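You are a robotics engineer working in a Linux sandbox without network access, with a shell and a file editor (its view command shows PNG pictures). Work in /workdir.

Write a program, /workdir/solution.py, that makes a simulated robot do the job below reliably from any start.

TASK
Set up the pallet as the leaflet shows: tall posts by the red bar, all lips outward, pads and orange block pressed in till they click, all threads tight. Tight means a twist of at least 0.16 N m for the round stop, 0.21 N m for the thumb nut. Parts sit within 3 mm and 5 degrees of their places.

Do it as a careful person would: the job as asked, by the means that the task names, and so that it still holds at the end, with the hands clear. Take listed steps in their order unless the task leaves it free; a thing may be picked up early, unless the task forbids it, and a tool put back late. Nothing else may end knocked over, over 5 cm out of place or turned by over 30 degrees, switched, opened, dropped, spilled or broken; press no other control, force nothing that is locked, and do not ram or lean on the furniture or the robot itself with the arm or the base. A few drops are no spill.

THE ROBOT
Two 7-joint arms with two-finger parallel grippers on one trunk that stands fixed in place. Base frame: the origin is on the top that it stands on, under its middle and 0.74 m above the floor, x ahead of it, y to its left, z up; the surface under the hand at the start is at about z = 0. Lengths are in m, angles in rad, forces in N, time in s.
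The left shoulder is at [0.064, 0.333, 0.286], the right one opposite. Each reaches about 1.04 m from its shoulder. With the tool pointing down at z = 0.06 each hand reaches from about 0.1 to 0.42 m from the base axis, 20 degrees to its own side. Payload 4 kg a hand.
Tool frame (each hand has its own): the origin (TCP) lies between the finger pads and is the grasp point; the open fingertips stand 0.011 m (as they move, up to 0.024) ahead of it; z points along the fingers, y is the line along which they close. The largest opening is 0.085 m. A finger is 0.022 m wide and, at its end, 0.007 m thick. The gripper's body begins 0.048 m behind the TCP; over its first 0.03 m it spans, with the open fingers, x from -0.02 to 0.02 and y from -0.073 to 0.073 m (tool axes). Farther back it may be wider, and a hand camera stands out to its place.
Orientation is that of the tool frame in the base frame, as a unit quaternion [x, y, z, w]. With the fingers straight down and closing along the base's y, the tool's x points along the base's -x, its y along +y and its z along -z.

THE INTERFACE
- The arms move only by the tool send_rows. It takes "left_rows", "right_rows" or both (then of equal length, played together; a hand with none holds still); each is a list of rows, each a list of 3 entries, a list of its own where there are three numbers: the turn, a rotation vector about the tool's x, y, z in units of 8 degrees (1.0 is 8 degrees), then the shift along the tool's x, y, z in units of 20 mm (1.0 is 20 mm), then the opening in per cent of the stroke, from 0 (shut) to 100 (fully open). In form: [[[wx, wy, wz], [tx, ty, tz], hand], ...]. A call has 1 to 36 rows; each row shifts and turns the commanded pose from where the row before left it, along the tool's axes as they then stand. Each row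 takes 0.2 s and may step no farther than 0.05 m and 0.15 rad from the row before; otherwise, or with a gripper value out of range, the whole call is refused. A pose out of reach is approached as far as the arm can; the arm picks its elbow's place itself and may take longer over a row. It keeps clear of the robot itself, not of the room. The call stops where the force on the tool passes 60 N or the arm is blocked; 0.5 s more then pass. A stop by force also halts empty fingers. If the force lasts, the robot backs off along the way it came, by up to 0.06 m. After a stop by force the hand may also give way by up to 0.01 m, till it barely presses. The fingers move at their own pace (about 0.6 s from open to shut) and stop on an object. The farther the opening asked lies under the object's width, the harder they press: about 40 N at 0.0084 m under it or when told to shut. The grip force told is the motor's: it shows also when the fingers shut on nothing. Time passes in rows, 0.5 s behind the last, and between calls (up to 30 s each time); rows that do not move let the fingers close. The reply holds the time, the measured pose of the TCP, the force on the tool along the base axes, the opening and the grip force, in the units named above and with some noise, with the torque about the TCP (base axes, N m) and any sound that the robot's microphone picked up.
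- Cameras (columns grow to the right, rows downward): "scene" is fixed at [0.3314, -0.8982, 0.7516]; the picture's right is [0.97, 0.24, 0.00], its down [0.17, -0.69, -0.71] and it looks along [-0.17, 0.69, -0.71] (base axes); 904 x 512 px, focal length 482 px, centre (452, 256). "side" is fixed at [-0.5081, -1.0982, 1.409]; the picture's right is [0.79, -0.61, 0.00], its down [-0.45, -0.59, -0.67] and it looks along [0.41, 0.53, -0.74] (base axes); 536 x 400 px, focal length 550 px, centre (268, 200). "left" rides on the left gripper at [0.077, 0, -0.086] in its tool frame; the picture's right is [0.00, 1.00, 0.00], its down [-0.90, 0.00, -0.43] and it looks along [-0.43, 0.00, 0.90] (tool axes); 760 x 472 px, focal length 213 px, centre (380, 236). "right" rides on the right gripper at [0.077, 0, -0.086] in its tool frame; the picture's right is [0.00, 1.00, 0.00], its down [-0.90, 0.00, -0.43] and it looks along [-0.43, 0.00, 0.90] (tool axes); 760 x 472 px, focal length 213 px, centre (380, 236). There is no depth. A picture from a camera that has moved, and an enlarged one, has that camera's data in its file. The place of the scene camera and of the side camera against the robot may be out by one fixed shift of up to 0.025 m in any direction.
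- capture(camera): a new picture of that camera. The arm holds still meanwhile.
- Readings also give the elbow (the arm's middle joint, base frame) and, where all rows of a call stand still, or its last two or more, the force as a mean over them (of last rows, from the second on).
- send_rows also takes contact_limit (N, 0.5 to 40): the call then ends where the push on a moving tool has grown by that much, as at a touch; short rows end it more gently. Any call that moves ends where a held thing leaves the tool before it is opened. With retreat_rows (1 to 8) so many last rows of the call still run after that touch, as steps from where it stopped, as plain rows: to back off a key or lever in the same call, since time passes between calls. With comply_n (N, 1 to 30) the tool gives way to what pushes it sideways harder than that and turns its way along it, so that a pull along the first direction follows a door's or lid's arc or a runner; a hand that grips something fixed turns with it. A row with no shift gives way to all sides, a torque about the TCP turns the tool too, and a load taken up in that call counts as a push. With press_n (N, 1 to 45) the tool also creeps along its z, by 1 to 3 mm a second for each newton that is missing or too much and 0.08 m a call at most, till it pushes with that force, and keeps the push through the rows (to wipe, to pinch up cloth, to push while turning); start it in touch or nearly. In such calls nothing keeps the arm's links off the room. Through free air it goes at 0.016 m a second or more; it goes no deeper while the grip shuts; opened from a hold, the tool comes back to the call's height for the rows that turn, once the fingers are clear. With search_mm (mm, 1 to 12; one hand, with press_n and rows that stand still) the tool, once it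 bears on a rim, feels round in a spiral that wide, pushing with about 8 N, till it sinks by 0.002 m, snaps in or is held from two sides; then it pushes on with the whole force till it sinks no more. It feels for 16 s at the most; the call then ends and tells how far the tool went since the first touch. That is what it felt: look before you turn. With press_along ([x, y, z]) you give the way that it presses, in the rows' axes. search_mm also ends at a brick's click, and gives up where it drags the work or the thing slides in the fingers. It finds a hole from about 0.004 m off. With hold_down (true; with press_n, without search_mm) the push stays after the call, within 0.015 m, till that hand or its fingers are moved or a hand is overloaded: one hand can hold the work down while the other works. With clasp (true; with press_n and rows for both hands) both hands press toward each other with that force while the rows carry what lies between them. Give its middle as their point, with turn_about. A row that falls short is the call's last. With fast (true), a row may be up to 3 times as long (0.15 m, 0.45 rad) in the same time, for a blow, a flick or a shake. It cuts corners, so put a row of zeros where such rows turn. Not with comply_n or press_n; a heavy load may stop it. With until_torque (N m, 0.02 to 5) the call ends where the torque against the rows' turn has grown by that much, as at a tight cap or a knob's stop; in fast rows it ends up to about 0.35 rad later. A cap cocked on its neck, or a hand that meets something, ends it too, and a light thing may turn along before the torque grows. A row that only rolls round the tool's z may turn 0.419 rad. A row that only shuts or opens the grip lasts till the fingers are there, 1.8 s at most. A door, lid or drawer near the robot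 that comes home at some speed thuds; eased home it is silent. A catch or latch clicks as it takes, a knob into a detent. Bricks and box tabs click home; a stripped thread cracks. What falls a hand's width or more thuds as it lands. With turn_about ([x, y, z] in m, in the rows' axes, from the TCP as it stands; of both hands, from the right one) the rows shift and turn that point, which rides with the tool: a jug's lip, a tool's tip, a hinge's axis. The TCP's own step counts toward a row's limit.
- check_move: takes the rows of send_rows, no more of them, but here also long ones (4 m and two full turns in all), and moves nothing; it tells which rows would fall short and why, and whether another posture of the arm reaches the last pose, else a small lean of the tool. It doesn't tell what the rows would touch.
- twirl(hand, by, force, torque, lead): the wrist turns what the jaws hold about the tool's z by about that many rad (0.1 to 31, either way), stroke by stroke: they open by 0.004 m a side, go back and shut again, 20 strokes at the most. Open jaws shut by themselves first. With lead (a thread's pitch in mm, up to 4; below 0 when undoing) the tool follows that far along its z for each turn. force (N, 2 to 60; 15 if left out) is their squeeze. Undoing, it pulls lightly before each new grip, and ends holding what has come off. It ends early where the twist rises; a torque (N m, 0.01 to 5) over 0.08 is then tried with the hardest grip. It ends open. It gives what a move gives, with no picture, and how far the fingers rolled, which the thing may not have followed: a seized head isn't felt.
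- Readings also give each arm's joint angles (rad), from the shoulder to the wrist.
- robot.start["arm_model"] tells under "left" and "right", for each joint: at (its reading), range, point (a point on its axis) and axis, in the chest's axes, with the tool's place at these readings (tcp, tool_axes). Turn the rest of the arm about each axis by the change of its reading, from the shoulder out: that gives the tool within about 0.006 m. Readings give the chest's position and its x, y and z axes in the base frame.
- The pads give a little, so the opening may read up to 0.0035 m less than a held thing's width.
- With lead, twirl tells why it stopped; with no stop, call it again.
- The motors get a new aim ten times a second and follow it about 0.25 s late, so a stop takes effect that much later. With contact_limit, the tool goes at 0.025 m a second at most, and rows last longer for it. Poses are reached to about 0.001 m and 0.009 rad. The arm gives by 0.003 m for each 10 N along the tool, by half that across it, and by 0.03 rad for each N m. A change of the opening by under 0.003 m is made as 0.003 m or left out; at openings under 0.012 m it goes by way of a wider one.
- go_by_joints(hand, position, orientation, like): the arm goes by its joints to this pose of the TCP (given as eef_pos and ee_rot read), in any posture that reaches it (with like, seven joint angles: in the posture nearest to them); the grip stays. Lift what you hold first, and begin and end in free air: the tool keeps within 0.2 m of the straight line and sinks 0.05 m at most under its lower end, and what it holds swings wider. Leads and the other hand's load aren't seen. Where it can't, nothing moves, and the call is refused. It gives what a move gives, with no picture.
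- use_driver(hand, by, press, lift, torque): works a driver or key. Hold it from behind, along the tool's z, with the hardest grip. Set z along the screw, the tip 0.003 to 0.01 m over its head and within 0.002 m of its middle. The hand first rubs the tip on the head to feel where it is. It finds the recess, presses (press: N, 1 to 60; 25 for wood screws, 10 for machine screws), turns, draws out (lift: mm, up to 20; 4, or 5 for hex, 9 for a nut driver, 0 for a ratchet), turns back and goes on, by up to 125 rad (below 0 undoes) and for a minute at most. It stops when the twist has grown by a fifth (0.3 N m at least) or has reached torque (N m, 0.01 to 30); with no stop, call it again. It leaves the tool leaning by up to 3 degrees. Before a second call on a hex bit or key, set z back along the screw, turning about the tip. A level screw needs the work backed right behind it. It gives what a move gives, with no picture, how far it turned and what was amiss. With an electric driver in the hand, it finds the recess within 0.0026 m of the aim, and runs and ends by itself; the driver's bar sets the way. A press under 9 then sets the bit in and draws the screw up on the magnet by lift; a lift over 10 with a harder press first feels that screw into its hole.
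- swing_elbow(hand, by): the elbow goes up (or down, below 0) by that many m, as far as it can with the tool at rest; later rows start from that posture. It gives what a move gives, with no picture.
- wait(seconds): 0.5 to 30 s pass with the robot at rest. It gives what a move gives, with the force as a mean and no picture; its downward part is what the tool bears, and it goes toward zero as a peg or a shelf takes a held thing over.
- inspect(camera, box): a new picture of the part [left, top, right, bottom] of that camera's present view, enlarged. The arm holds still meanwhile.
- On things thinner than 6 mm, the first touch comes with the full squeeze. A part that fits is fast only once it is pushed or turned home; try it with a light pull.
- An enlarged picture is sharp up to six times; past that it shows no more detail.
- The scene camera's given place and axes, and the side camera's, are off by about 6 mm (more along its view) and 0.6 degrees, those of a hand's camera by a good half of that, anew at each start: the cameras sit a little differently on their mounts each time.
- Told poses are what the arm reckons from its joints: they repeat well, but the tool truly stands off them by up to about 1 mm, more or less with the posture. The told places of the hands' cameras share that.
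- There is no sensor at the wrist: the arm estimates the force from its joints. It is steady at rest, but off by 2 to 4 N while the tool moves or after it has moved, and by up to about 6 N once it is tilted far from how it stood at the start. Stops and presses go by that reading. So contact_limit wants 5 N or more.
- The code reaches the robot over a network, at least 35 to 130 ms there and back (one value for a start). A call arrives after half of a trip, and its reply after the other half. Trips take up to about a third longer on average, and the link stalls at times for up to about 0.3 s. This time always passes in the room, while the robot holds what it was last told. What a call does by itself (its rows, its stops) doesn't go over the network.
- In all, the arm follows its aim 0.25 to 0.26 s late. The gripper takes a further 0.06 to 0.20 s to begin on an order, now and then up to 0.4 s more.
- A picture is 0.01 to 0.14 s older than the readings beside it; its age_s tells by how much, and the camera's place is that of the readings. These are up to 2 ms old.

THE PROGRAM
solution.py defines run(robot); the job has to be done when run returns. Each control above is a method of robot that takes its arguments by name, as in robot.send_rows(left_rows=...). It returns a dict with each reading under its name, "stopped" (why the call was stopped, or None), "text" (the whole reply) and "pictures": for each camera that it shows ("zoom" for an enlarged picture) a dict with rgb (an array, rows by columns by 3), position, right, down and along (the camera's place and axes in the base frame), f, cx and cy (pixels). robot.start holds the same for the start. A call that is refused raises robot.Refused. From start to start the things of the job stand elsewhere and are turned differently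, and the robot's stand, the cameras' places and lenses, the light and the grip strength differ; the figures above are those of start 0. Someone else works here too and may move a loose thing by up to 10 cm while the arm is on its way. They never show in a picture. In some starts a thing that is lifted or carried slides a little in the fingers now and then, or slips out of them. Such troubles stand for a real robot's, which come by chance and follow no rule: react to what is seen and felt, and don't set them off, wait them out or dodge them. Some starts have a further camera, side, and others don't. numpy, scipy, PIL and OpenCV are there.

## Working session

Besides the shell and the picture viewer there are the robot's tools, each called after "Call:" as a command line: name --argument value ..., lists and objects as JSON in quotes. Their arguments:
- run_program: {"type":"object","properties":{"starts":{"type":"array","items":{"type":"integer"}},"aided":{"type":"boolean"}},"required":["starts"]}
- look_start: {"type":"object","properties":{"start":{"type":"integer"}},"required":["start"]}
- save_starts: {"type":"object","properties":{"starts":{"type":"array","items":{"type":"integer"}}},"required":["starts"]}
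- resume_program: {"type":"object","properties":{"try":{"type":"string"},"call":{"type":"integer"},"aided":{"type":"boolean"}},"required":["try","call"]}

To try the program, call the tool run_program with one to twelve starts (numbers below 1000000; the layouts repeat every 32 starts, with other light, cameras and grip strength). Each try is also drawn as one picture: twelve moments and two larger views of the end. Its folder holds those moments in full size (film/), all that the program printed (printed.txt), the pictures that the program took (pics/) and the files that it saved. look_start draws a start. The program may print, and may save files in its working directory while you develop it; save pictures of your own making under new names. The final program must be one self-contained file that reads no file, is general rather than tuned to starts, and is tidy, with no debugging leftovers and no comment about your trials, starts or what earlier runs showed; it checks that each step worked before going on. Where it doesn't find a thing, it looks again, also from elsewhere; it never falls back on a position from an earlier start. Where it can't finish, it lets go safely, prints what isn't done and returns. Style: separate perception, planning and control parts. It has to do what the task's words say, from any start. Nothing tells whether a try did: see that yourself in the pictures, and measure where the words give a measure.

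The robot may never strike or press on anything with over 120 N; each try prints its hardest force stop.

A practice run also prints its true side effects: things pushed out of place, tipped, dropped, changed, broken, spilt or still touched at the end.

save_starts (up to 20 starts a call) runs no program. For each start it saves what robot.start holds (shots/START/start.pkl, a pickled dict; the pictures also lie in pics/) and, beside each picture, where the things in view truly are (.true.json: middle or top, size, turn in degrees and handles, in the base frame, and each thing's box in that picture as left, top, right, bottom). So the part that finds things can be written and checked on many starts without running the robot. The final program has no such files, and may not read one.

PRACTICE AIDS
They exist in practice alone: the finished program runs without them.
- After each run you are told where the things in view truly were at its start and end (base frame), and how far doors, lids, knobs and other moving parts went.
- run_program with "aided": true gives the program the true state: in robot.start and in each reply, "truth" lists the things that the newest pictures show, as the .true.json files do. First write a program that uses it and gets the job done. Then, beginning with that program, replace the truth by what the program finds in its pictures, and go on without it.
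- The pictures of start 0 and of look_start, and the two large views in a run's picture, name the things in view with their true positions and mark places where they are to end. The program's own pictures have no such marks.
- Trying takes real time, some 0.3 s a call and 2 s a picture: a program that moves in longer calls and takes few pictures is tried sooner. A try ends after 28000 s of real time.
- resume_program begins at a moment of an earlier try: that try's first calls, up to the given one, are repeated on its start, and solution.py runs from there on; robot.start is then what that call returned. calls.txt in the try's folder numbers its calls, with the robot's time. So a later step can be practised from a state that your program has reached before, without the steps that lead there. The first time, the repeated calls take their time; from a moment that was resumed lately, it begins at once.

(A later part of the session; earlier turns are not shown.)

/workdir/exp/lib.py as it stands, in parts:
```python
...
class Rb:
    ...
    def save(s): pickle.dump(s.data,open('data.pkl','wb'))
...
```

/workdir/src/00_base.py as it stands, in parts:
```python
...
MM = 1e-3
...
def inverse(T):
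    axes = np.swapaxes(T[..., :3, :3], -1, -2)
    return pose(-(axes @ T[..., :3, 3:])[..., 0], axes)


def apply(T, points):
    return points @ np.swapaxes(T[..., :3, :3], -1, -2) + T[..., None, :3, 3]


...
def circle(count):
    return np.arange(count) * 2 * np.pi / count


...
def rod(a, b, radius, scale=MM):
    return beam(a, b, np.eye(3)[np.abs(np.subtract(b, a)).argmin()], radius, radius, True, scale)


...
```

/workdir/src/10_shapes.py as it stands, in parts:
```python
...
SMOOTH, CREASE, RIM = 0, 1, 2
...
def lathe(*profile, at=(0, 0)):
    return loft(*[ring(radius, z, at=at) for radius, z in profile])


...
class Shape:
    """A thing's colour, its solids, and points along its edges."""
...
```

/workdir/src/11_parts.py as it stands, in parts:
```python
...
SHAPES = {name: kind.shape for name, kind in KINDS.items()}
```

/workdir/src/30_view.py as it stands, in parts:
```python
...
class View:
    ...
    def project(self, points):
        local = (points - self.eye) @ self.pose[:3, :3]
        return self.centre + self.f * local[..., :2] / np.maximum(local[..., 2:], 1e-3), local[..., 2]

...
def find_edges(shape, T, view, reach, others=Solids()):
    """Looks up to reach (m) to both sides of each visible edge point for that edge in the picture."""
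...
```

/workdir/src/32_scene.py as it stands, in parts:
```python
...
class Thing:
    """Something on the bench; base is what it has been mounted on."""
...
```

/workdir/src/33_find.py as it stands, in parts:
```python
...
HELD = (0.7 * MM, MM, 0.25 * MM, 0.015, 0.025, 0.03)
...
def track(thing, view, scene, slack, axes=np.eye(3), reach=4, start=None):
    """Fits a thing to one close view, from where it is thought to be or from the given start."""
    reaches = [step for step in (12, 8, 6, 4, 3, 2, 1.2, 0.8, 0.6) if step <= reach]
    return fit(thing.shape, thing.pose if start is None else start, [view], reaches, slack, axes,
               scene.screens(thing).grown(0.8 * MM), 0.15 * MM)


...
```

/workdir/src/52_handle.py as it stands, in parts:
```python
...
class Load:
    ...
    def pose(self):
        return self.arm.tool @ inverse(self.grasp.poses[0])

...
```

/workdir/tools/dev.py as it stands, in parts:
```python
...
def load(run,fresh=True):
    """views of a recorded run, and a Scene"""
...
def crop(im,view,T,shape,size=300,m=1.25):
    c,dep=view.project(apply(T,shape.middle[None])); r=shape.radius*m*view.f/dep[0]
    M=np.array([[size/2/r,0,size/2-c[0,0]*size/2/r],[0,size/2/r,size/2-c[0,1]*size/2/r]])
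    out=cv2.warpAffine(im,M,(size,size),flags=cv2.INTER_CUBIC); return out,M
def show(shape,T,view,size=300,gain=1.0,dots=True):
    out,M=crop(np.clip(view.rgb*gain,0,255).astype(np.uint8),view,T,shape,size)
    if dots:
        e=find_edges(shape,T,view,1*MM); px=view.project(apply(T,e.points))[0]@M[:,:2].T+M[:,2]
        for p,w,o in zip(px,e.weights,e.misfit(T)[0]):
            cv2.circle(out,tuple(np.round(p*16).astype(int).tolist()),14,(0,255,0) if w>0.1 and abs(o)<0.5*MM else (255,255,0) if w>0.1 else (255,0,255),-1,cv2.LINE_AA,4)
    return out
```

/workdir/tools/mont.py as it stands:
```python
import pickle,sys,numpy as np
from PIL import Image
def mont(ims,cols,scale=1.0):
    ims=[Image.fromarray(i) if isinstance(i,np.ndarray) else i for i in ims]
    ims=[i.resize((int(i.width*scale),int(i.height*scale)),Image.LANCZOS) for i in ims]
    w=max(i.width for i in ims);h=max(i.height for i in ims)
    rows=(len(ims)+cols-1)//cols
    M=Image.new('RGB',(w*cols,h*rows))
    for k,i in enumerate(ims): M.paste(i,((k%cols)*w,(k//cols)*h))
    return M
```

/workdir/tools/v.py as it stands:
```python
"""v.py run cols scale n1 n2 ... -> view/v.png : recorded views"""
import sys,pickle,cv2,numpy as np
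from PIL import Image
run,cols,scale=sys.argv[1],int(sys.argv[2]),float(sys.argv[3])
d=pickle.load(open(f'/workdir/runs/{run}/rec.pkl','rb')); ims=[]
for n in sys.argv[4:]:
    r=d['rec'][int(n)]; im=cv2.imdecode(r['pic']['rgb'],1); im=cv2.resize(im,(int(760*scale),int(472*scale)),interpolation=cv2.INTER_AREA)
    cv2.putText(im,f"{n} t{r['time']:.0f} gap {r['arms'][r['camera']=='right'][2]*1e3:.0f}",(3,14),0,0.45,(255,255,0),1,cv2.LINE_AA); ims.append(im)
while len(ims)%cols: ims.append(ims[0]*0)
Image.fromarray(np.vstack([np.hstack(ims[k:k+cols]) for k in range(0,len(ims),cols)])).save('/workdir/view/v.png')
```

Call:
run_program --starts '[13,14,15,16,18,19,20,21]'

```text
start 13: the program ran to its end; ended at 3950 s after 2350 calls; force stops 0; side effects: none; picture: runs/025_start13/film.png
truly, at the start (base frame, m): pallet deck middle [0.255, -0.149, 0.03], turned -16.0 degrees; tall post middle [0.334, 0.206, 0.042], turned -2.0 degrees; tall post middle [0.464, 0.059, 0.042], turned 90.0 degrees; short post middle [0.111, 0.077, 0.031], turned -170.0 degrees; short post middle [0.245, 0.045, 0.037], turned -90.0 degrees; end bar middle [0.32, -0.433, 0.024], turned -90.0 degrees; rest pad middle [0.232, -0.301, 0.009], turned -92.0 degrees; rest pad middle [0.228, -0.48, 0.015], turned -90.0 degrees; rest pad middle [0.228, -0.53, 0.015], turned -90.0 degrees; rest pad middle [0.087, -0.556, 0.009], turned -36.0 degrees; data block middle [0.441, -0.562, 0.01], turned -52.0 degrees; round stop middle [0.156, -0.521, 0.018], turned 15.0 degrees; thumb nut middle [0.299, -0.646, 0.009], turned 138.0 degrees; thumb nut middle [0.377, -0.335, 0.009], turned 176.0 degrees; post holder middle [0.29, 0.09, 0.009], turned -90.0 degrees; leaflet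 middle [0.584, -0.244, 0.133], turned -100.0 degrees
truly, at the end (base frame, m): pallet deck middle [0.255, -0.149, 0.03], turned -16.0 degrees; tall post middle [0.205, -0.077, 0.056], turned -16.0 degrees; tall post middle [0.174, -0.185, 0.056], turned 164.0 degrees; short post middle [0.289, -0.217, 0.045], turned 164.0 degrees; short post middle [0.321, -0.11, 0.045], turned -16.0 degrees; end bar middle [0.132, -0.113, 0.036], turned -16.0 degrees; rest pad middle [0.204, -0.08, 0.08], turned 57.0 degrees; rest pad middle [0.175, -0.182, 0.08], turned 75.0 degrees; rest pad middle [0.32, -0.114, 0.063], turned 57.0 degrees; rest pad middle [0.322, -0.272, 0.009], turned 46.0 degrees; data block middle [0.247, -0.147, 0.028], turned -17.0 degrees; round stop middle [0.362, -0.181, 0.056], turned 100.0 degrees; thumb nut middle [0.14, -0.087, 0.054], turned -45.0 degrees; thumb nut middle [0.124, -0.141, 0.054], turned 44.0 degrees; dowels bin middle [0.663, 0.26, 0.363], turned -90.0 degrees
Stopped: the pad could not be mounted.
Not done: pad, pad.

start 14: the program ran to its end; ended at 1752 s after 879 calls; force stops 0; side effects: none; picture: runs/025_start14/film.png
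truly, at the start (base frame, m): pallet deck middle [0.29, 0.1, 0.03], turned -90.0 degrees; tall post middle [0.299, 0.54, 0.042], turned 148.0 degrees; tall post middle [0.436, 0.387, 0.017], turned 4.0 degrees; short post middle [0.137, 0.448, 0.019], turned 65.0 degrees; short post middle [0.165, 0.26, 0.019], turned -37.0 degrees; end bar middle [0.312, -0.151, 0.024], turned -94.0 degrees; rest pad middle [0.116, -0.016, 0.009], turned -149.0 degrees; rest pad middle [0.217, -0.192, 0.015], turned -94.0 degrees; rest pad middle [0.153, -0.255, 0.009], turned -82.0 degrees; rest pad middle [0.093, -0.193, 0.009], turned 45.0 degrees; data block middle [0.338, -0.417, 0.01], turned 29.0 degrees; round stop middle [0.404, -0.116, 0.018], turned 135.0 degrees; thumb nut middle [0.42, -0.257, 0.009], turned 44.0 degrees; thumb nut middle [0.213, -0.312, 0.022], turned -62.0 degrees; leaflet middle [0.546, 0.157, 0.133], turned -92.0 degrees; bushes bin middle [0.663, -0.36, 0.363], turned -90.0 degrees
truly, at the end (base frame, m): pallet deck middle [0.29, 0.1, 0.03], turned -90.0 degrees; tall post middle [0.346, 0.168, 0.056], turned -90.0 degrees; tall post middle [0.234, 0.169, 0.056], turned 90.0 degrees; short post middle [0.345, 0.048, 0.045], turned -90.0 degrees; short post middle [0.233, 0.049, 0.045], turned 90.0 degrees; end bar middle [0.29, 0.229, 0.036], turned 90.0 degrees; rest pad middle [0.342, 0.048, 0.058], turned -115.0 degrees; rest pad middle [0.237, 0.169, 0.08], turned 164.0 degrees; rest pad middle [0.236, 0.049, 0.058], turned -97.0 degrees; rest pad middle [0.343, 0.168, 0.08], turned 155.0 degrees; data block middle [0.29, 0.108, 0.028], turned 90.0 degrees; round stop middle [0.289, -0.012, 0.056], turned 106.0 degrees; thumb nut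 middle [0.318, 0.228, 0.054], turned -164.0 degrees; thumb nut middle [0.262, 0.228, 0.054], turned -165.0 degrees; bushes bin middle [0.663, -0.36, 0.363], turned -90.0 degrees; dowels bin middle [0.663, 0.56, 0.363], turned -90.0 degrees
The pallet is set up.

start 15: the program ran to its end; ended at 1513 s after 720 calls; force stops 0; side effects: none; picture: runs/025_start15/film.png
truly, at the start (base frame, m): pallet deck middle [0.321, 0.215, 0.03], turned -100.0 degrees; tall post middle [0.438, 0.511, 0.042], turned 144.0 degrees; tall post middle [0.329, 0.446, 0.048], turned -92.0 degrees; short post middle [0.241, 0.539, 0.037], turned -92.0 degrees; end bar middle [0.301, -0.008, 0.024], turned -132.0 degrees; rest pad middle [0.141, 0.084, 0.009], turned -29.0 degrees; rest pad middle [0.228, -0.08, 0.015], turned -90.0 degrees; rest pad middle [0.151, -0.145, 0.009], turned -164.0 degrees; rest pad middle [0.092, -0.084, 0.009], turned -42.0 degrees; data block middle [0.292, -0.237, 0.01], turned -169.0 degrees; round stop middle [0.278, -0.129, 0.031], turned 94.0 degrees; thumb nut middle [0.154, 0.008, 0.009], turned 44.0 degrees; thumb nut middle [0.167, -0.078, 0.009], turned 96.0 degrees; dowels bin middle [0.663, 0.66, 0.363], turned -90.0 degrees; post holder middle [0.285, 0.493, 0.009], turned -92.0 degrees; leaflet middle [0.588, 0.231, 0.133], turned -97.0 degrees
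truly, at the end (base frame, m): pallet deck middle [0.32, 0.215, 0.03], turned -99.0 degrees; tall post middle [0.386, 0.273, 0.056], turned -99.0 degrees; tall post middle [0.276, 0.291, 0.056], turned 81.0 degrees; short post middle [0.256, 0.173, 0.045], turned 81.0 degrees; short post middle [0.367, 0.154, 0.045], turned -99.0 degrees; end bar middle [0.341, 0.342, 0.036], turned -99.0 degrees; rest pad middle [0.279, 0.291, 0.08], turned -137.0 degrees; rest pad middle [0.383, 0.274, 0.08], turned 115.0 degrees; rest pad middle [0.259, 0.172, 0.058], turned -104.0 degrees; rest pad middle [0.364, 0.155, 0.058], turned -112.0 degrees; data block middle [0.321, 0.223, 0.028], turned -100.0 degrees; round stop middle [0.302, 0.105, 0.056], turned -73.0 degrees; thumb nut middle [0.313, 0.346, 0.054], turned -47.0 degrees; thumb nut middle [0.368, 0.337, 0.054], turned -44.0 degrees; bushes bin middle [0.663, -0.26, 0.363], turned -90.0 degrees
The pallet is set up.

start 16: the program ran to its end; ended at 1764 s after 865 calls; force stops 0; side effects: none; picture: runs/025_start16/film.png
truly, at the start (base frame, m): pallet deck middle [0.297, -0.019, 0.03], turned 84.0 degrees; tall post middle [0.325, 0.44, 0.017], turned -98.0 degrees; tall post middle [0.429, 0.203, 0.042], turned -18.0 degrees; short post middle [0.061, 0.202, 0.031], turned 77.0 degrees; short post middle [0.246, 0.137, 0.019], turned 20.0 degrees; end bar middle [0.352, -0.249, 0.024], turned -93.0 degrees; rest pad middle [0.131, -0.26, 0.009], turned -164.0 degrees; rest pad middle [0.228, -0.28, 0.015], turned -90.0 degrees; rest pad middle [0.228, -0.33, 0.015], turned -90.0 degrees; rest pad middle [0.286, -0.455, 0.009], turned -155.0 degrees; data block middle [0.502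, -0.371, 0.01], turned -144.0 degrees; round stop middle [0.389, -0.438, 0.018], turned 156.0 degrees; thumb nut middle [0.168, -0.326, 0.009], turned -141.0 degrees; thumb nut middle [0.168, -0.412, 0.009], turned -93.0 degrees; leaflet middle [0.563, -0.065, 0.133], turned -83.0 degrees; bushes bin middle [0.663, -0.46, 0.363], turned -90.0 degrees
truly, at the end (base frame, m): pallet deck middle [0.297, -0.018, 0.03], turned 84.0 degrees; tall post middle [0.346, -0.092, 0.056], turned -96.0 degrees; tall post middle [0.234, -0.08, 0.056], turned 83.0 degrees; short post middle [0.247, 0.04, 0.045], turned 84.0 degrees; short post middle [0.358, 0.028, 0.045], turned -96.0 degrees; end bar middle [0.283, -0.146, 0.036], turned -96.0 degrees; rest pad middle [0.356, 0.027, 0.063], turned -70.0 degrees; rest pad middle [0.343, -0.092, 0.08], turned 161.0 degrees; rest pad middle [0.237, -0.081, 0.08], turned -30.0 degrees; rest pad middle [0.25, 0.039, 0.058], turned 61.0 degrees; data block middle [0.296, -0.026, 0.028], turned 84.0 degrees; round stop middle [0.309, 0.093, 0.056], turned 72.0 degrees; thumb nut middle [0.256, -0.143, 0.054], turned -35.0 degrees; thumb nut middle [0.311, -0.149, 0.054], turned -125.0 degrees; dowels bin middle [0.663, 0.46, 0.363], turned -90.0 degrees; bushes bin middle [0.663, -0.46, 0.363], turned -90.0 degrees
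The pallet is set up.

start 18: the program ran to its end; ended at 1695 s after 838 calls; force stops 0; side effects: none; picture: runs/025_start18/film.png
truly, at the start (base frame, m): pallet deck middle [0.236, 0.099, 0.03], turned 165.0 degrees; tall post middle [0.355, 0.483, 0.042], turned -123.0 degrees; tall post middle [0.443, 0.353, 0.042], turned 86.0 degrees; short post middle [0.129, 0.389, 0.019], turned -94.0 degrees; short post middle [0.237, 0.283, 0.037], turned -90.0 degrees; end bar middle [0.36, -0.154, 0.024], turned -97.0 degrees; rest pad middle [0.114, -0.178, 0.009], turned 15.0 degrees; rest pad middle [0.237, -0.213, 0.015], turned -91.0 degrees; rest pad middle [0.237, -0.263, 0.015], turned -91.0 degrees; rest pad middle [0.197, -0.426, 0.009], turned -131.0 degrees; data block middle [0.356, -0.308, 0.016], turned -91.0 degrees; round stop middle [0.154, -0.29, 0.018], turned 175.0 degrees; thumb nut middle [0.301, -0.203, 0.022], turned 133.0 degrees; thumb nut middle [0.396, -0.392, 0.009], turned -71.0 degrees; leaflet middle [0.548, 0.059, 0.133], turned -97.0 degrees; bushes bin middle [0.663, -0.41, 0.363], turned -90.0 degrees
truly, at the end (base frame, m): pallet deck middle [0.236, 0.099, 0.03], turned 165.0 degrees; tall post middle [0.316, 0.137, 0.056], turned -15.0 degrees; tall post middle [0.288, 0.028, 0.056], turned 165.0 degrees; short post middle [0.2, 0.167, 0.045], turned -15.0 degrees; short post middle [0.172, 0.059, 0.045], turned 165.0 degrees; end bar middle [0.361, 0.067, 0.036], turned 165.0 degrees; rest pad middle [0.173, 0.062, 0.058], turned -19.0 degrees; rest pad middle [0.316, 0.134, 0.08], turned -73.0 degrees; rest pad middle [0.289, 0.031, 0.08], turned -123.0 degrees; rest pad middle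 [0.199, 0.164, 0.058], turned -170.0 degrees; data block middle [0.244, 0.097, 0.028], turned -15.0 degrees; round stop middle [0.128, 0.128, 0.056], turned -17.0 degrees; thumb nut middle [0.353, 0.04, 0.054], turned 177.0 degrees; thumb nut middle [0.367, 0.094, 0.054], turned -50.0 degrees; bushes bin middle [0.663, -0.41, 0.363], turned -90.0 degrees; dowels bin middle [0.663, 0.51, 0.363], turned -90.0 degrees
The pallet is set up.

start 19: the program ran to its end; ended at 2167 s after 1040 calls; force stops 1, the hardest at 60 N; side effects: none; picture: runs/025_start19/film.png
truly, at the start (base frame, m): pallet deck middle [0.216, -0.093, 0.03], turned 90.0 degrees; tall post middle [0.358, 0.35, 0.042], turned -12.0 degrees; tall post middle [0.367, 0.132, 0.048], turned -82.0 degrees; short post middle [0.12, 0.241, 0.031], turned -101.0 degrees; short post middle [0.117, 0.117, 0.031], turned 25.0 degrees; end bar middle [0.32, -0.333, 0.024], turned -90.0 degrees; rest pad middle [0.165, -0.296, 0.009], turned -41.0 degrees; rest pad middle [0.296, -0.272, 0.009], turned 42.0 degrees; rest pad middle [0.134, -0.37, 0.009], turned 157.0 degrees; rest pad middle [0.219, -0.542, 0.009], turned -11.0 degrees; data block middle [0.346, -0.531, 0.01], turned -3.0 degrees; round stop middle [0.49, -0.323, 0.018], turned 37.0 degrees; thumb nut middle [0.424, -0.11, 0.009], turned -51.0 degrees; thumb nut middle [0.407, -0.55, 0.009], turned -131.0 degrees; leaflet middle [0.581, -0.081, 0.133], turned -92.0 degrees; bushes bin middle [0.663, -0.56, 0.363], turned -90.0 degrees
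truly, at the end (base frame, m): pallet deck middle [0.236, -0.085, 0.03], turned 95.0 degrees; tall post middle [0.186, -0.157, 0.056], turned 95.0 degrees; tall post middle [0.362, -0.067, 0.019], turned 8.0 degrees; short post middle [0.287, -0.028, 0.045], turned -85.0 degrees; short post middle [0.167, -0.039, 0.051], turned 95.0 degrees; end bar middle [0.247, -0.212, 0.036], turned -85.0 degrees; rest pad middle [0.359, -0.044, 0.022], turned -172.0 degrees; rest pad middle [0.189, -0.157, 0.08], turned 123.0 degrees; rest pad middle [0.237, -0.042, 0.035], turned -127.0 degrees; rest pad middle [0.165, -0.039, 0.064], turned -168.0 degrees; data block middle [0.236, -0.093, 0.028], turned -85.0 degrees; round stop middle [0.227, 0.026, 0.056], turned -90.0 degrees; thumb nut middle [0.274, -0.21, 0.054], turned -119.0 degrees; thumb nut middle [0.218, -0.215, 0.054], turned 156.0 degrees; dowels bin middle [0.663, 0.36, 0.363], turned -90.0 degrees; bushes bin middle [0.663, -0.56, 0.363], turned -90.0 degrees
Stopped: the pad could not be mounted.
Not done: pad.

start 20: the program ran to its end; ended at 1998 s after 968 calls; force stops 0; side effects: none; picture: runs/025_start20/film.png
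truly, at the start (base frame, m): pallet deck middle [0.175, 0.037, 0.03], turned 90.0 degrees; tall post middle [0.264, 0.434, 0.042], turned 148.0 degrees; tall post middle [0.335, 0.245, 0.048], turned -90.0 degrees; short post middle [0.141, 0.404, 0.019], turned 70.0 degrees; short post middle [0.121, 0.249, 0.031], turned -158.0 degrees; end bar middle [0.304, -0.195, 0.023], turned 8.0 degrees; rest pad middle [0.361, -0.098, 0.009], turned -146.0 degrees; rest pad middle [0.228, -0.28, 0.015], turned -90.0 degrees; rest pad middle [0.228, -0.33, 0.015], turned -90.0 degrees; rest pad middle [0.195, -0.445, 0.009], turned 121.0 degrees; data block middle [0.454, -0.412, 0.01], turned -37.0 degrees; round stop middle [0.253, -0.449, 0.018], turned -84.0 degrees; thumb nut middle [0.167, -0.333, 0.009], turned -64.0 degrees; thumb nut middle [0.3, -0.465, 0.009], turned 95.0 degrees; bushes bin middle [0.663, -0.46, 0.363], turned -90.0 degrees; leaflet middle [0.555, 0.032, 0.133], turned -85.0 degrees
truly, at the end (base frame, m): pallet deck middle [0.174, 0.037, 0.03], turned 90.0 degrees; tall post middle [0.119, -0.031, 0.056], turned 90.0 degrees; tall post middle [0.231, -0.031, 0.056], turned -89.0 degrees; short post middle [0.23, 0.089, 0.045], turned -90.0 degrees; short post middle [0.118, 0.089, 0.045], turned 90.0 degrees; end bar middle [0.175, -0.091, 0.036], turned 90.0 degrees; rest pad middle [0.227, 0.089, 0.058], turned 119.0 degrees; rest pad middle [0.228, -0.031, 0.08], turned 146.0 degrees; rest pad middle [0.122, -0.031, 0.08], turned -4.0 degrees; rest pad middle [0.121, 0.089, 0.058], turned -135.0 degrees; data block middle [0.174, 0.029, 0.028], turned -89.0 degrees; round stop middle [0.174, 0.149, 0.056], turned -160.0 degrees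; thumb nut middle [0.203, -0.091, 0.054], turned -122.0 degrees; thumb nut middle [0.147, -0.091, 0.054], turned 148.0 degrees; dowels bin middle [0.663, 0.46, 0.363], turned -90.0 degrees; bushes bin middle [0.663, -0.46, 0.363], turned -90.0 degrees
The pallet is set up.

start 21: the program ran to its end; ended at 1585 s after 760 calls; force stops 0; side effects: none; picture: runs/025_start21/film.png
truly, at the start (base frame, m): pallet deck middle [0.17, 0.111, 0.03], turned 93.0 degrees; tall post middle [0.389, 0.446, 0.042], turned -161.0 degrees; tall post middle [0.395, 0.26, 0.042], turned 70.0 degrees; short post middle [0.275, 0.562, 0.031], turned -115.0 degrees; short post middle [0.185, 0.358, 0.037], turned -100.0 degrees; end bar middle [0.343, -0.151, 0.024], turned 163.0 degrees; rest pad middle [0.3, -0.017, 0.009], turned -112.0 degrees; rest pad middle [0.132, -0.151, 0.009], turned 92.0 degrees; rest pad middle [0.097, -0.112, 0.009], turned -74.0 degrees; rest pad middle [0.228, -0.28, 0.015], turned -90.0 degrees; data block middle [0.469, -0.259, 0.01], turned 163.0 degrees; round stop middle [0.379, 0.094, 0.018], turned 149.0 degrees; thumb nut middle [0.216, -0.369, 0.009], turned -101.0 degrees; thumb nut middle [0.174, -0.301, 0.009], turned -46.0 degrees; leaflet middle [0.564, 0.099, 0.133], turned -84.0 degrees; bushes bin middle [0.663, -0.36, 0.363], turned -90.0 degrees
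truly, at the end (base frame, m): pallet deck middle [0.169, 0.111, 0.03], turned 93.0 degrees; tall post middle [0.116, 0.041, 0.056], turned 93.0 degrees; tall post middle [0.228, 0.046, 0.056], turned -87.0 degrees; short post middle [0.222, 0.166, 0.045], turned -88.0 degrees; short post middle [0.11, 0.161, 0.045], turned 93.0 degrees; end bar middle [0.175, -0.017, 0.036], turned 93.0 degrees; rest pad middle [0.113, 0.161, 0.058], turned -34.0 degrees; rest pad middle [0.219, 0.166, 0.058], turned -52.0 degrees; rest pad middle [0.225, 0.046, 0.08], turned 8.0 degrees; rest pad middle [0.119, 0.041, 0.08], turned -10.0 degrees; data block middle [0.169, 0.103, 0.028], turned -87.0 degrees; round stop middle [0.163, 0.223, 0.056], turned -77.0 degrees; thumb nut middle [0.203, -0.015, 0.054], turned -119.0 degrees; thumb nut middle [0.147, -0.018, 0.054], turned 99.0 degrees; bushes bin middle [0.663, -0.36, 0.363], turned -90.0 degrees; dowels bin middle [0.663, 0.56, 0.363], turned -90.0 degrees
The pallet is set up.
```

```bash
cd /workdir && export PYTHONPATH=$PYTHONPATH:tools OMP_NUM_THREADS=1; python3 tools/lg.py "025_start16" -a | awk '/===== pad/{n++} n>=3' | grep -v 'firm \|descent' | tail -42; python3 tools/lg.py "025_start13" -a | awk '/===== pad/{n++} n>=3' | grep -v 'firm \|descent\|large' | head -75
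```

```text
1622 ===== pad
1622 plan right Stop cost 2.9 grasp [0. -1.4 28.9][180. 15. -90.] 0.8 pick 0.3
1622 plan left Stop cost 3.0 grasp [0. -1.4 28.9][180. 15. -90.] 0.8 pick 0.3
1645 gripped pad 17.2 [-1.41 -1.39 -0.22] 30.0
1648 in hand 0.73 199 [-0.2 0.1 0. -0.5 -2.9 0.6] 17.2
1657 in hand 0.7 200 [-0.8 -1.3 -0.1 -0.6 1.5 0.6] 17.2
1659 in hand 0.71 201 [-0.3 -0.3 -0. 0.5 -0.4 -0.3] 17.2
1659 locate deck 0.89 202 [-0.8 0.3 0.1 -0.4 -0.3 0.8]
1659 locate post 0.88 [-0.1 0. -0. -0.9 0.1 -1.3]
1662 in hand 0.72 203 [0. 0.3 0. 1.1 -0.1 -1.] 17.2
1662 locate deck 0.89 203 [0.3 0. 0.2 -0.5 -0.5 0.2]
1662 locate post 0.84 [-0.2 0. -0. -0.6 -0. -0.8]
1666 press 7 {} off [-0.2 0.7 2.6] [-1.44 -1.38 3.78] None
1668 press 7 {} off [-0.2 0.7 2.6] [-1.63 -1.62 6.49] None
1670 press 20 {} off [-0.6 0.5 1.4] [-2.95 -5.07 17.75] snap None
1675 locate deck 0.89 204 [-0.3 -0.3 0.2 -0.4 -0.7 0.2]
1675 locate post 0.83 [-0.3 -0.3 0. -0.2 0.1 0.3]
1675 on seat pad 0.82 204 [0.1 0. 0.5 -0.7 -0. -2355.7]
1675 ===== pad
1675 plan left Stop cost 2.9 grasp [0. -1.4 28.9][180. 15. -90.] 0.8 pick 0.3
1697 gripped pad 17.2 [-1.3 -0.21 -0.69] 29.4
1700 in hand 0.58 207 [-5.2 -0.6 7.6 0.1 -153.5 -0.] 17.2
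1717 in hand 0.63 208 [-0.2 -0.2 -0. 0.2 6.8 -0.1] 17.2
1717 locate deck 0.87 209 [1.3 -0. 0.1 0.1 -0. -0.4]
1717 locate post 0.86 [0.1 -0. -0. 0.5 -0.2 4.1]
1720 in hand 0.54 210 [-0.3 -0.1 -0. 0.5 3.5 -0.3] 17.9
1720 locate deck 0.88 210 [-0.1 -0.3 0. 0. 0. -0.3]
1720 locate post 0.85 [0.1 -0.1 -0. 0.6 0. 1.1]
1724 press 7 {} off [0.7 -1. 0.7] [-1.01 -0.06 2.76] None
1726 press 7 {} off [1.2 -0.9 0.7] [-0.32 0.04 5.39] None
1728 press 20 {} off [1.7 -1.3 0.3] [-1.53 2.67 17.7] None
1730 press 30 {} off [1.9 -1.6 0.1] [-3.24 4.86 27.68] None
1736 locate deck 0.89 211 [0.1 -0.1 -0. 0.1 0.1 0.4]
1736 locate post 0.88 [0.4 -0.4 -0. 0.5 -0.1 5.9]
1736 on seat pad 0.53 211 [0.4 0. 5.5 -2. 2.5 -1308.5]
1751 push 8 [0.6 -0.8 2.3] [-1.71 0.66 6.42]
1754 push 22 [0.5 -1.4 2.1] [-3.7 2.47 20.8]
1756 push 35 [0.6 -1.6 1.7] [-6.37 4.59 34.09]
1759 locate deck 0.89 212 [-0.4 0.8 0.1 -0.2 -0.1 -1.]
1759 locate post 0.82 [-0.4 -0.5 -0. -0. 0.1 1.5]
1759 on seat pad 0.62 212 [0.5 0. -0.9 -0.2 4.1 0.8]
1764 end 335 MB cpu 75
1502 ===== pad
1502 plan right Stop cost 3.9 grasp [0. -1.4 28.9][180. 15. -90.] 0.8 pick 1.3
1502 plan right Stop cost 3.0 grasp [0. -1.4 28.9][180. 15. -90.] 0.8 pick 0.4
1525 gripped pad 17.2 [-1.02 -0.45 1.35] 25.5
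1528 in hand 0.71 176 [-0. -1. 0. -0.2 -0.4 0.1] 17.2
1537 in hand 0.57 177 [-5.3 1.4 7.3 1. -250.3 0.2] 16.5
1540 in hand 0.66 178 [0.1 0.3 -0. 0. 0.5 0.] 16.5
1540 locate deck 0.87 179 [1.1 -0.6 0.2 -0. -0.5 -3.1]
1540 locate post 0.83 [0.2 0.1 -0. 0.5 -0.1 -4.2]
1541 stopped stopped in row 5 (right hand): the held thing left the tool; the commanded pose is now the measured one 0.0
1542 TROUBLE pad the pad is not where it was
1559 spots [('blue', [326, -269, 14])]
1571 found pad 0.79 [322.8 -272.8 10.][180. 0. -126.2] [185, 186, 187]
1571 plan right Stop cost 3.9 grasp [0. -1.4 28.9][180. 15. -90.] 0.8 pick 1.3
1571 plan left Meeting cost 4.5 grasp [0. -0. -26.5][0. 0. -90.] 0.4 pick 0.0
1586 gripped pad 17.2 [-1.51 -0.24 2.04] 25.8
1590 in hand 0.75 190 [0.1 -1.1 0. -0.4 -7.4 0.4] 17.2
1598 in hand 0.51 191 [-5.9 1. 5.5 0.9 -254.5 0.1] 17.2
1601 in hand 0.56 192 [0. 0.3 -0. 0.1 0.4 -0.] 17.2
1601 locate deck 0.89 193 [0.1 0. 0.2 -0.1 -0.5 0.3]
1601 locate post 0.84 [0.2 0.1 -0. 0.6 -0. -4.]
1604 in hand 0.63 194 [0.3 -0.3 0. -0.3 -1.5 0.1] 17.2
1604 locate deck 0.89 194 [-0.1 0.1 0.2 -0.2 -0.7 0.2]
1604 locate post 0.72 [0.4 0.1 -0. -0.4 0.1 -3.7]
1608 press 7 {} off [-0.2 -0.2 1.9] [-0.51 -0.97 3.42] None
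1610 press 7 {} off [-0.2 -0.4 1.8] [-1.07 -2.19 6.33] None
1612 press 20 {} off [0.2 -0.5 1.1] [-2.74 -5.27 18.63] None
1614 press 30 {} off [0.7 -0.5 0.9] [-4. -7.25 28.77] None
1620 locate deck 0.9 195 [0.2 0.1 0.1 -0.1 -0.5 -0.3]
1620 locate post 0.72 [0.3 0.2 -0. 0.3 0. -3.9]
1620 on seat pad 0.43 195 [0.3 0. 5.9 0.9 0.7 1309.4]
1620 TROUBLE pad the pad is not where it was
1639 spots []
1652 spots []
1667 spots []
1688 spots []
1702 spots []
1720 spots []
1738 spots []
1761 TROUBLE pad not found: pad
1779 spots []
1791 spots []
1811 spots []
1828 spots []
1855 spots []
1881 spots []
1904 hop right dq 1.79 dp 0.5 [-1.1 0.1 0.8 0. -1.8 0.9 0.3] None
1904 off the way False
1922 spots []
1963 TROUBLE pad not found: pad
1976 spots []
1990 spots []
2007 spots []
2030 spots []
2055 spots []
2074 spots []
2098 spots []
2121 TROUBLE pad not found: pad
2136 spots [('blue', [278, -126, 33])]
2149 found pad 0.11 [290.1 -119.8 30.8][-66.6 1.6 -109.7] [355, 356, 357]
2164 spots []
2185 spots []
2209 spots []
2232 spots []
2254 spots []
2274 spots []
2289 TROUBLE pad not found: pad
2307 spots []
2320 spots []
2339 spots []
2370 spots []
2386 spots []
2414 spots []
2440 spots []
2458 TROUBLE pad not found: pad
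```

```bash
cd /workdir && export PYTHONPATH=$PYTHONPATH:tools OMP_NUM_THREADS=1 && python3 tools/v.py 025_start16 4 0.45 200 207 208 210 204 211 212 206; cp view/v.png view/v1.png;  python3 tools/v.py 025_start13 4 0.45 176 177 178 179 190 191 194 195
```

```text
(no output)
```

View /workdir/view/v1.png

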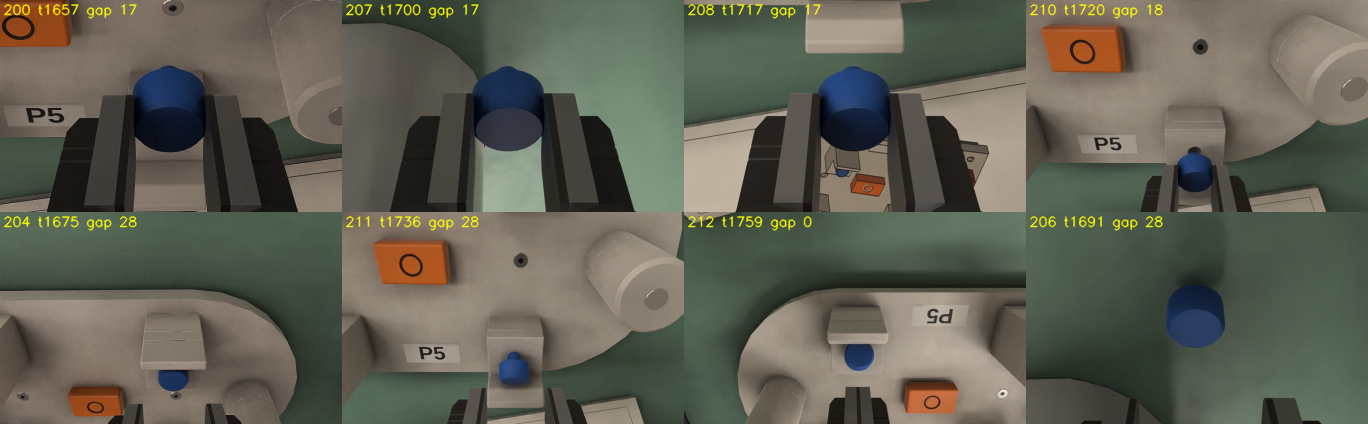

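View /workdir/view/v.png

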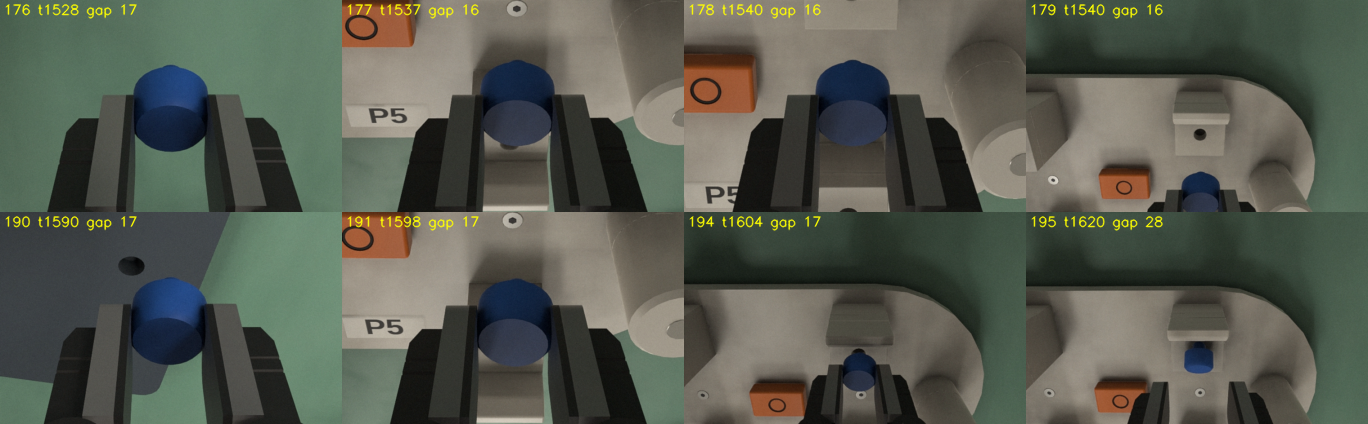

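```bash
cd /workdir && export PYTHONPATH=$PYTHONPATH:tools OMP_NUM_THREADS=1 && python3 tools/lg.py "025_start16" 1640 1725 -a | grep 'firm '; python3 tools/lg.py "025_start13" 1500 1610 -a | grep 'firm '; sed -n 1,118p src/30_view.py
```

```text
1648 firm 0.73 0.2 slid 0.78 [-0.3 0.1 0.1]
1657 firm 0.7 0.8 slid 0.72 [0.2 -1.3 0.9]
1659 firm 0.71 0.3 slid 0.76 [0.3 -0.3 0.2]
1662 firm 0.72 0.0 slid 0.71 [0.2 0.3 -0.2]
1691 confirm pad 0.92 206 [1.3 0.1 -0. -0.1 1.1 -7.9]
1700 firm 0.48 0.3 slid 0.58 [-2.1 -6.6 -6.]
1717 firm 0.63 0.2 slid 0.55 [0. -0.2 0.2]
1720 firm 0.54 0.3 slid 0.54 [0. -0.1 0.4]
1519 confirm pad 0.92 175 [-2.3 -0.7 -0.1 0.1 1.2 -1.9]
1528 firm 0.71 0.0 slid 0.75 [1. 0.3 -0.1]
1537 firm 0.48 0.2 slid 0.57 [-0.6 -7.1 -5.7]
1540 firm 0.66 0.1 slid 0.67 [0.3 -0.1 -0.2]
1581 confirm pad 0.92 189 [1.3 0.8 -0. -0.6 1. 1.3]
1590 firm 0.75 0.1 slid 0.81 [1. 0.4 -0.1]
1598 firm 0.4 1.2 slid 0.51 [-1.1 -7.1 -3.9]
1601 firm 0.56 0.0 slid 0.56 [0.3 -0.1 -0.1]
1604 firm 0.63 0.3 slid 0.59 [-0.3 0.1 -0.6]


# =============================================================================
# Perception
# =============================================================================

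class View:
    """One picture with its camera. mount is the shared correction of the camera's told pose."""

    def __init__(self, picture, mount, screens=Solids()):
        self.rgb, self.mount, self.screens = picture["rgb"], mount, screens
        self.told = pose(picture["position"], frame(picture["along"], picture["down"]))
        self.f, self.centre = picture["f"], np.array([picture["cx"], picture["cy"]]) - 0.5
        self.size = np.array(self.rgb.shape[1::-1])

    @property
    def pose(self):
        return self.told @ self.mount.error

    @property
    def eye(self):
        return self.pose[:3, 3]

    def project(self, points):
        local = (points - self.eye) @ self.pose[:3, :3]
        return self.centre + self.f * local[..., :2] / np.maximum(local[..., 2:], 1e-3), local[..., 2]

    def rays(self, pixels):
        flat = (np.asarray(pixels, float) - self.centre) / self.f
        return unit(np.concatenate([flat, np.ones(flat.shape[:-1] + (1,))], -1)) @ self.pose[:3, :3].T

    def at_height(self, pixels, z):
        rays = self.rays(pixels)
        return self.eye + rays * (z - self.eye[2]) / np.minimum(rays[..., 2:], -1e-3)

    def inside(self, pixels, border=2):
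        return ((pixels > border) & (pixels < self.size - 1 - border)).all(-1)

    def sees(self, points, border=2):
        pixels, depth = self.project(points)
        return self.inside(pixels, border) & (depth > 0.02) & ~self.screens.hide(points, self.eye)

    @staticmethod
    def sample(image, pixels):
        flat = np.clip(pixels, -9, 9999).astype(np.float32).reshape(-1, 2)
        padded = np.resize(flat, (len(flat) // 1024 + 1, 1024, 2))
        values = cv2.remap(image, padded, None, cv2.INTER_LINEAR, borderMode=cv2.BORDER_REPLICATE)
        return values.reshape((-1,) + image.shape[2:])[:len(flat)].reshape(pixels.shape[:-1] + image.shape[2:])

    @functools.lru_cache(maxsize=8)
    def blurred(self, sigma):
        return cv2.GaussianBlur(self.rgb.astype(np.float32), (0, 0), sigma)

    @functools.lru_cache(maxsize=2)
    def tint(self):
        """Greenness, warmth and brightness of each pixel against those of the bench."""
        r, g, b = np.moveaxis(np.log(self.blurred(1) + 4), -1, 0)
        tint = np.stack([g - (r + b) / 2, r - b, (r + g + b) / 3], -1)
        coarse = tint[::4, ::4]
        green = coarse[(coarse[..., 0] > 0.16) & (np.abs(coarse[..., 1]) < 0.4) & (coarse[..., 2] > 3.6)]
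        if len(green) > 0.12 * coarse[..., 0].size:
            self.mount.bench = np.median(green, 0)
        return tint - self.mount.bench.astype(np.float32)

    def shade(self, colour, pixels):
        """How much the pixels are of that colour, from 0 to 1."""
        return self.sample(self.mask(colour), pixels) / np.float32(255)

    @functools.lru_cache(maxsize=100)
    def mask(self, colour):
        return (255 * self._likeness(colour)).astype(np.uint8)

    def _likeness(self, colour):
        green, warm, light = np.moveaxis(self.tint(), -1, 0)
        if colour == "bench":
            return ramp(green, -0.13, -0.07) * ramp(np.abs(warm), 0.25, 0.15)
        if colour == "blue":
            return ramp(warm, -0.3, -0.6)
        hue = (green + 0.19) / np.maximum(warm - 0.2, 0.1)
        if colour in ("red", "orange"):
            return ramp(warm, 0.45, 0.8) * (ramp(hue, -0.15, -0.3) if colour == "red" else ramp(hue, -0.3, -0.15))
        if colour == "black":
            dark = np.maximum(ramp(green, -0.03, -0.09) * ramp(light, -0.2, -0.45) * ramp(warm, 0.02, 0.09),
                              ramp(light, -1.05, -1.3) * ramp(warm, -0.15, -0.03))
            brass = ramp(warm, 0.45, 0.7) * ramp(hue, 0.15, 0.25)
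            return np.maximum(dark * ramp(warm, 0.6, 0.45), brass)
        grey = ramp(green, -0.05, -0.12) * ramp(green, -0.36, -0.28) * ramp(warm, 0.5, 0.36)
        if colour == "cream":
            return grey * ramp(warm, 0.06, 0.12) * ramp(light, -1.1, -0.7)
        return grey * ramp(warm, 0.11, 0.05) * ramp(warm, -0.3, -0.18) * ramp(light, 0.35, 0.15)

    def cover(self, solids):
        """The pixels that the solids take up."""
        image = np.zeros(self.rgb.shape[:2], np.uint8)
        for corners in solids.corners():
            depth = self.project(corners)[1] - 0.01
            front, back = depth > 0, depth <= 0
            if front.any():
                share = (depth[front, None] / (depth[front, None] - depth[back]))[..., None]
                cut = (corners[front, None] * (1 - share) + corners[back] * share).reshape(-1, 3)
                pixels = self.project(np.concatenate([corners[front], cut]))[0]
                cv2.fillConvexPoly(image, cv2.convexHull(np.round(pixels).astype(np.int32)), 1)
        return image > 0


@dataclass
class Mount:
    """What is learnt about a camera: how it truly sits, and how the bench's green looks to it."""
    error: np.ndarray = field(default_factory=lambda: np.eye(4))
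    bench: np.ndarray = field(default_factory=lambda: np.array([0.21, -0.06, 4.55]))


@dataclass
class Edges:
    """Edge points of a shape, and where a picture shows them."""
    view: View
    points: np.ndarray
    pixels: np.ndarray
```

```bash
cd /workdir && export PYTHONPATH=$PYTHONPATH:tools OMP_NUM_THREADS=1 && cat > /tmp/p2.py <<'EOF'
from dev import *
from PIL import Image
ims=[]
G=pose((0,-1.4*MM,28.9*MM),Rotation.from_euler('xyz',[180,15,-90],degrees=True).as_matrix())
for run,ns in (('025_start16',(199,200,207,208)),('025_start13',(176,177,190,191))):
    views,sc,d=load(run,False); sc.things=[]
    for n in ns:
        v=views[n]; tool=v.arms[v.camera=='right'][1]
        th=Thing('pad',SHAPES['pad'],tool@inverse(G))
        T,s=track(th,v,sc,HELD,tool[:3,:3],2)
        print(n,round(s,2),(inverse(tool)@T)[:3,3]*1e3,(inverse(tool)@th.pose)[:3,3]*1e3)
        o=show(th.shape,T,v,340,1.6); ims.append(o)
Image.fromarray(np.vstack([np.hstack(ims[:4]),np.hstack(ims[4:])])).save('view/v.png')
EOF
python3 /tmp/p2.py
```

```text
199 0.75 [ 6.502  0.531 28.333] [ 6.128  0.    28.278]
200 0.72 [ 5.725 -0.785 28.262] [ 6.128 -0.    28.278]
207 0.44 [ 5.372  0.377 28.227] [ 6.128  0.    28.278]
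208 0.65 [ 5.221  0.268 28.201] [ 6.128  0.    28.278]
176 0.74 [ 6.79  -0.675 28.359] [ 6.128  0.    28.278]
177 0.49 [ 6.49   0.597 28.306] [ 6.128  0.    28.278]
190 0.74 [ 6.333 -0.112 28.3  ] [ 6.128  0.    28.278]
191 0.4 [ 5.166  0.629 28.207] [ 6.128  0.    28.278]
```

View /workdir/view/v.png

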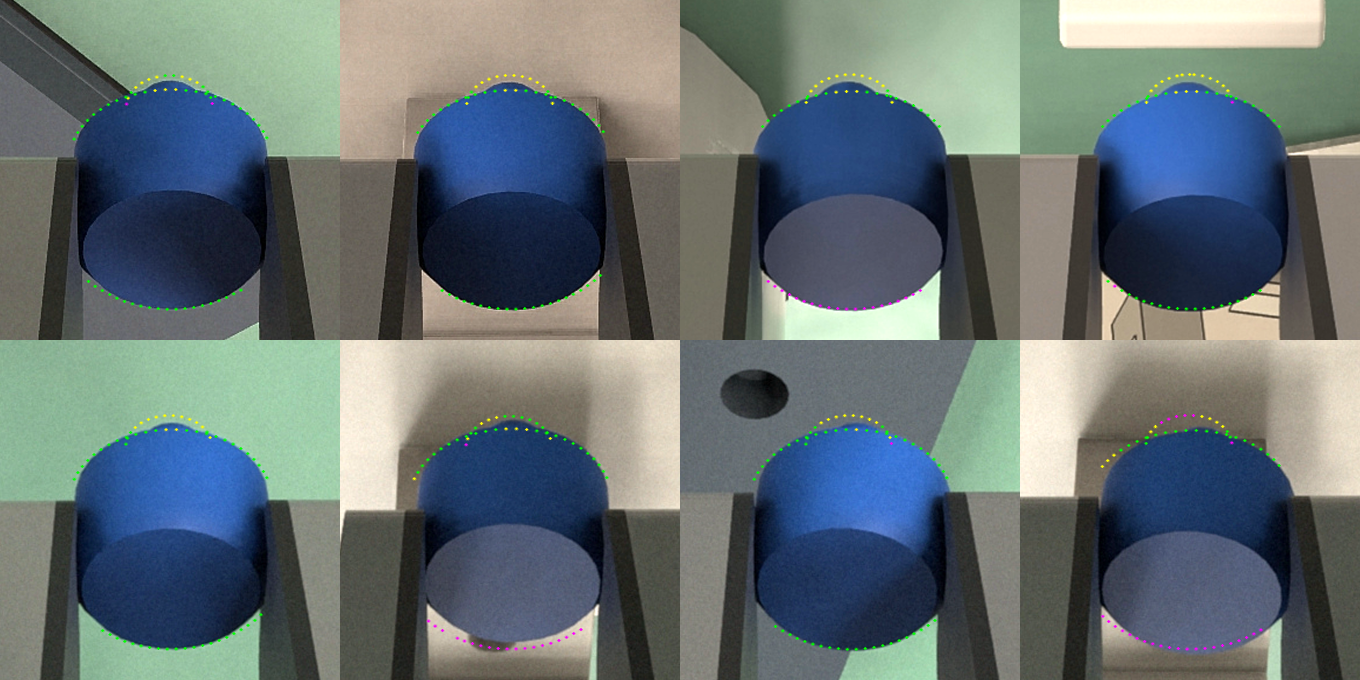

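```bash
cd /workdir && export PYTHONPATH=$PYTHONPATH:tools OMP_NUM_THREADS=1 && cat > /tmp/p2.py <<'EOF'
from dev import *
from PIL import Image
ims=[]
def mk(rt,ch,hc,hz):
    e=lathe((rt,-8),(4,-8+ch),(4,0),(9,0),(9,10-hz),(9-hc,10))
    top=np.isclose(e[:,2],10)&np.isclose(e[:,5],10)|np.isclose(e[:,2],-8)&np.isclose(e[:,5],-8)
    e[top,12]=CREASE
    return Shape("blue", rod((0, 0, 0), (0, 0, 10), 9) + rod((0, 0, -8), (0, 0, 2), 4), [e], 1, folds=0)
def gp(p,e): return pose(np.array(p)*MM,Rotation.from_euler('xyz',e,degrees=True).as_matrix())
cases=[('023_start34',97,gp((0,-4.5,-19.3),(0,-30,-90))),('023_start4',97,gp((0,-17.9,-1.5),(-90,90,0))),('023_start24',89,gp((0,-17.9,8.5),(-90,-90,0))),('025_start16',200,gp((0,-1.4,28.9),(180,15,-90)))]
C=[]
for run,n,G in cases:
    views,sc,d=load(run,False); sc.things=[]; v=views[n]; tool=v.arms[v.camera=='right'][1]; C.append((v,tool,tool@inverse(G)))
for par in ((3,1,1,1),(2.5,1.5,1,1)):
    S=mk(*par)
    for v,tool,T0 in C:
        T,s=track(Thing('pad',S,T0),v,sc,(1e-3,1e-3,0.3e-3,0.05,0.05,0.05),tool[:3,:3],2)
        print(par,round(s,2))
        out,M=crop(np.clip(v.rgb*1.8,0,255).astype(np.uint8),v,T,S,340,1.05)
        e=find_edges(S,T,v,1*MM); px=v.project(apply(T,e.points))[0]@M[:,:2].T+M[:,2]
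        for p in px: cv2.circle(out,tuple(np.round(p*16).astype(int).tolist()),12,(255,255,0),-1,cv2.LINE_AA,4)
        ims.append(out)
Image.fromarray(np.vstack([np.hstack(ims[:4]),np.hstack(ims[4:])])).save('view/v.png')
EOF
python3 /tmp/p2.py
```

```text
(3, 1, 1, 1) 0.77
(3, 1, 1, 1) 0.78
(3, 1, 1, 1) 0.79
(3, 1, 1, 1) 0.71
(2.5, 1.5, 1, 1) 0.81
(2.5, 1.5, 1, 1) 0.81
(2.5, 1.5, 1, 1) 0.79
(2.5, 1.5, 1, 1) 0.77
```

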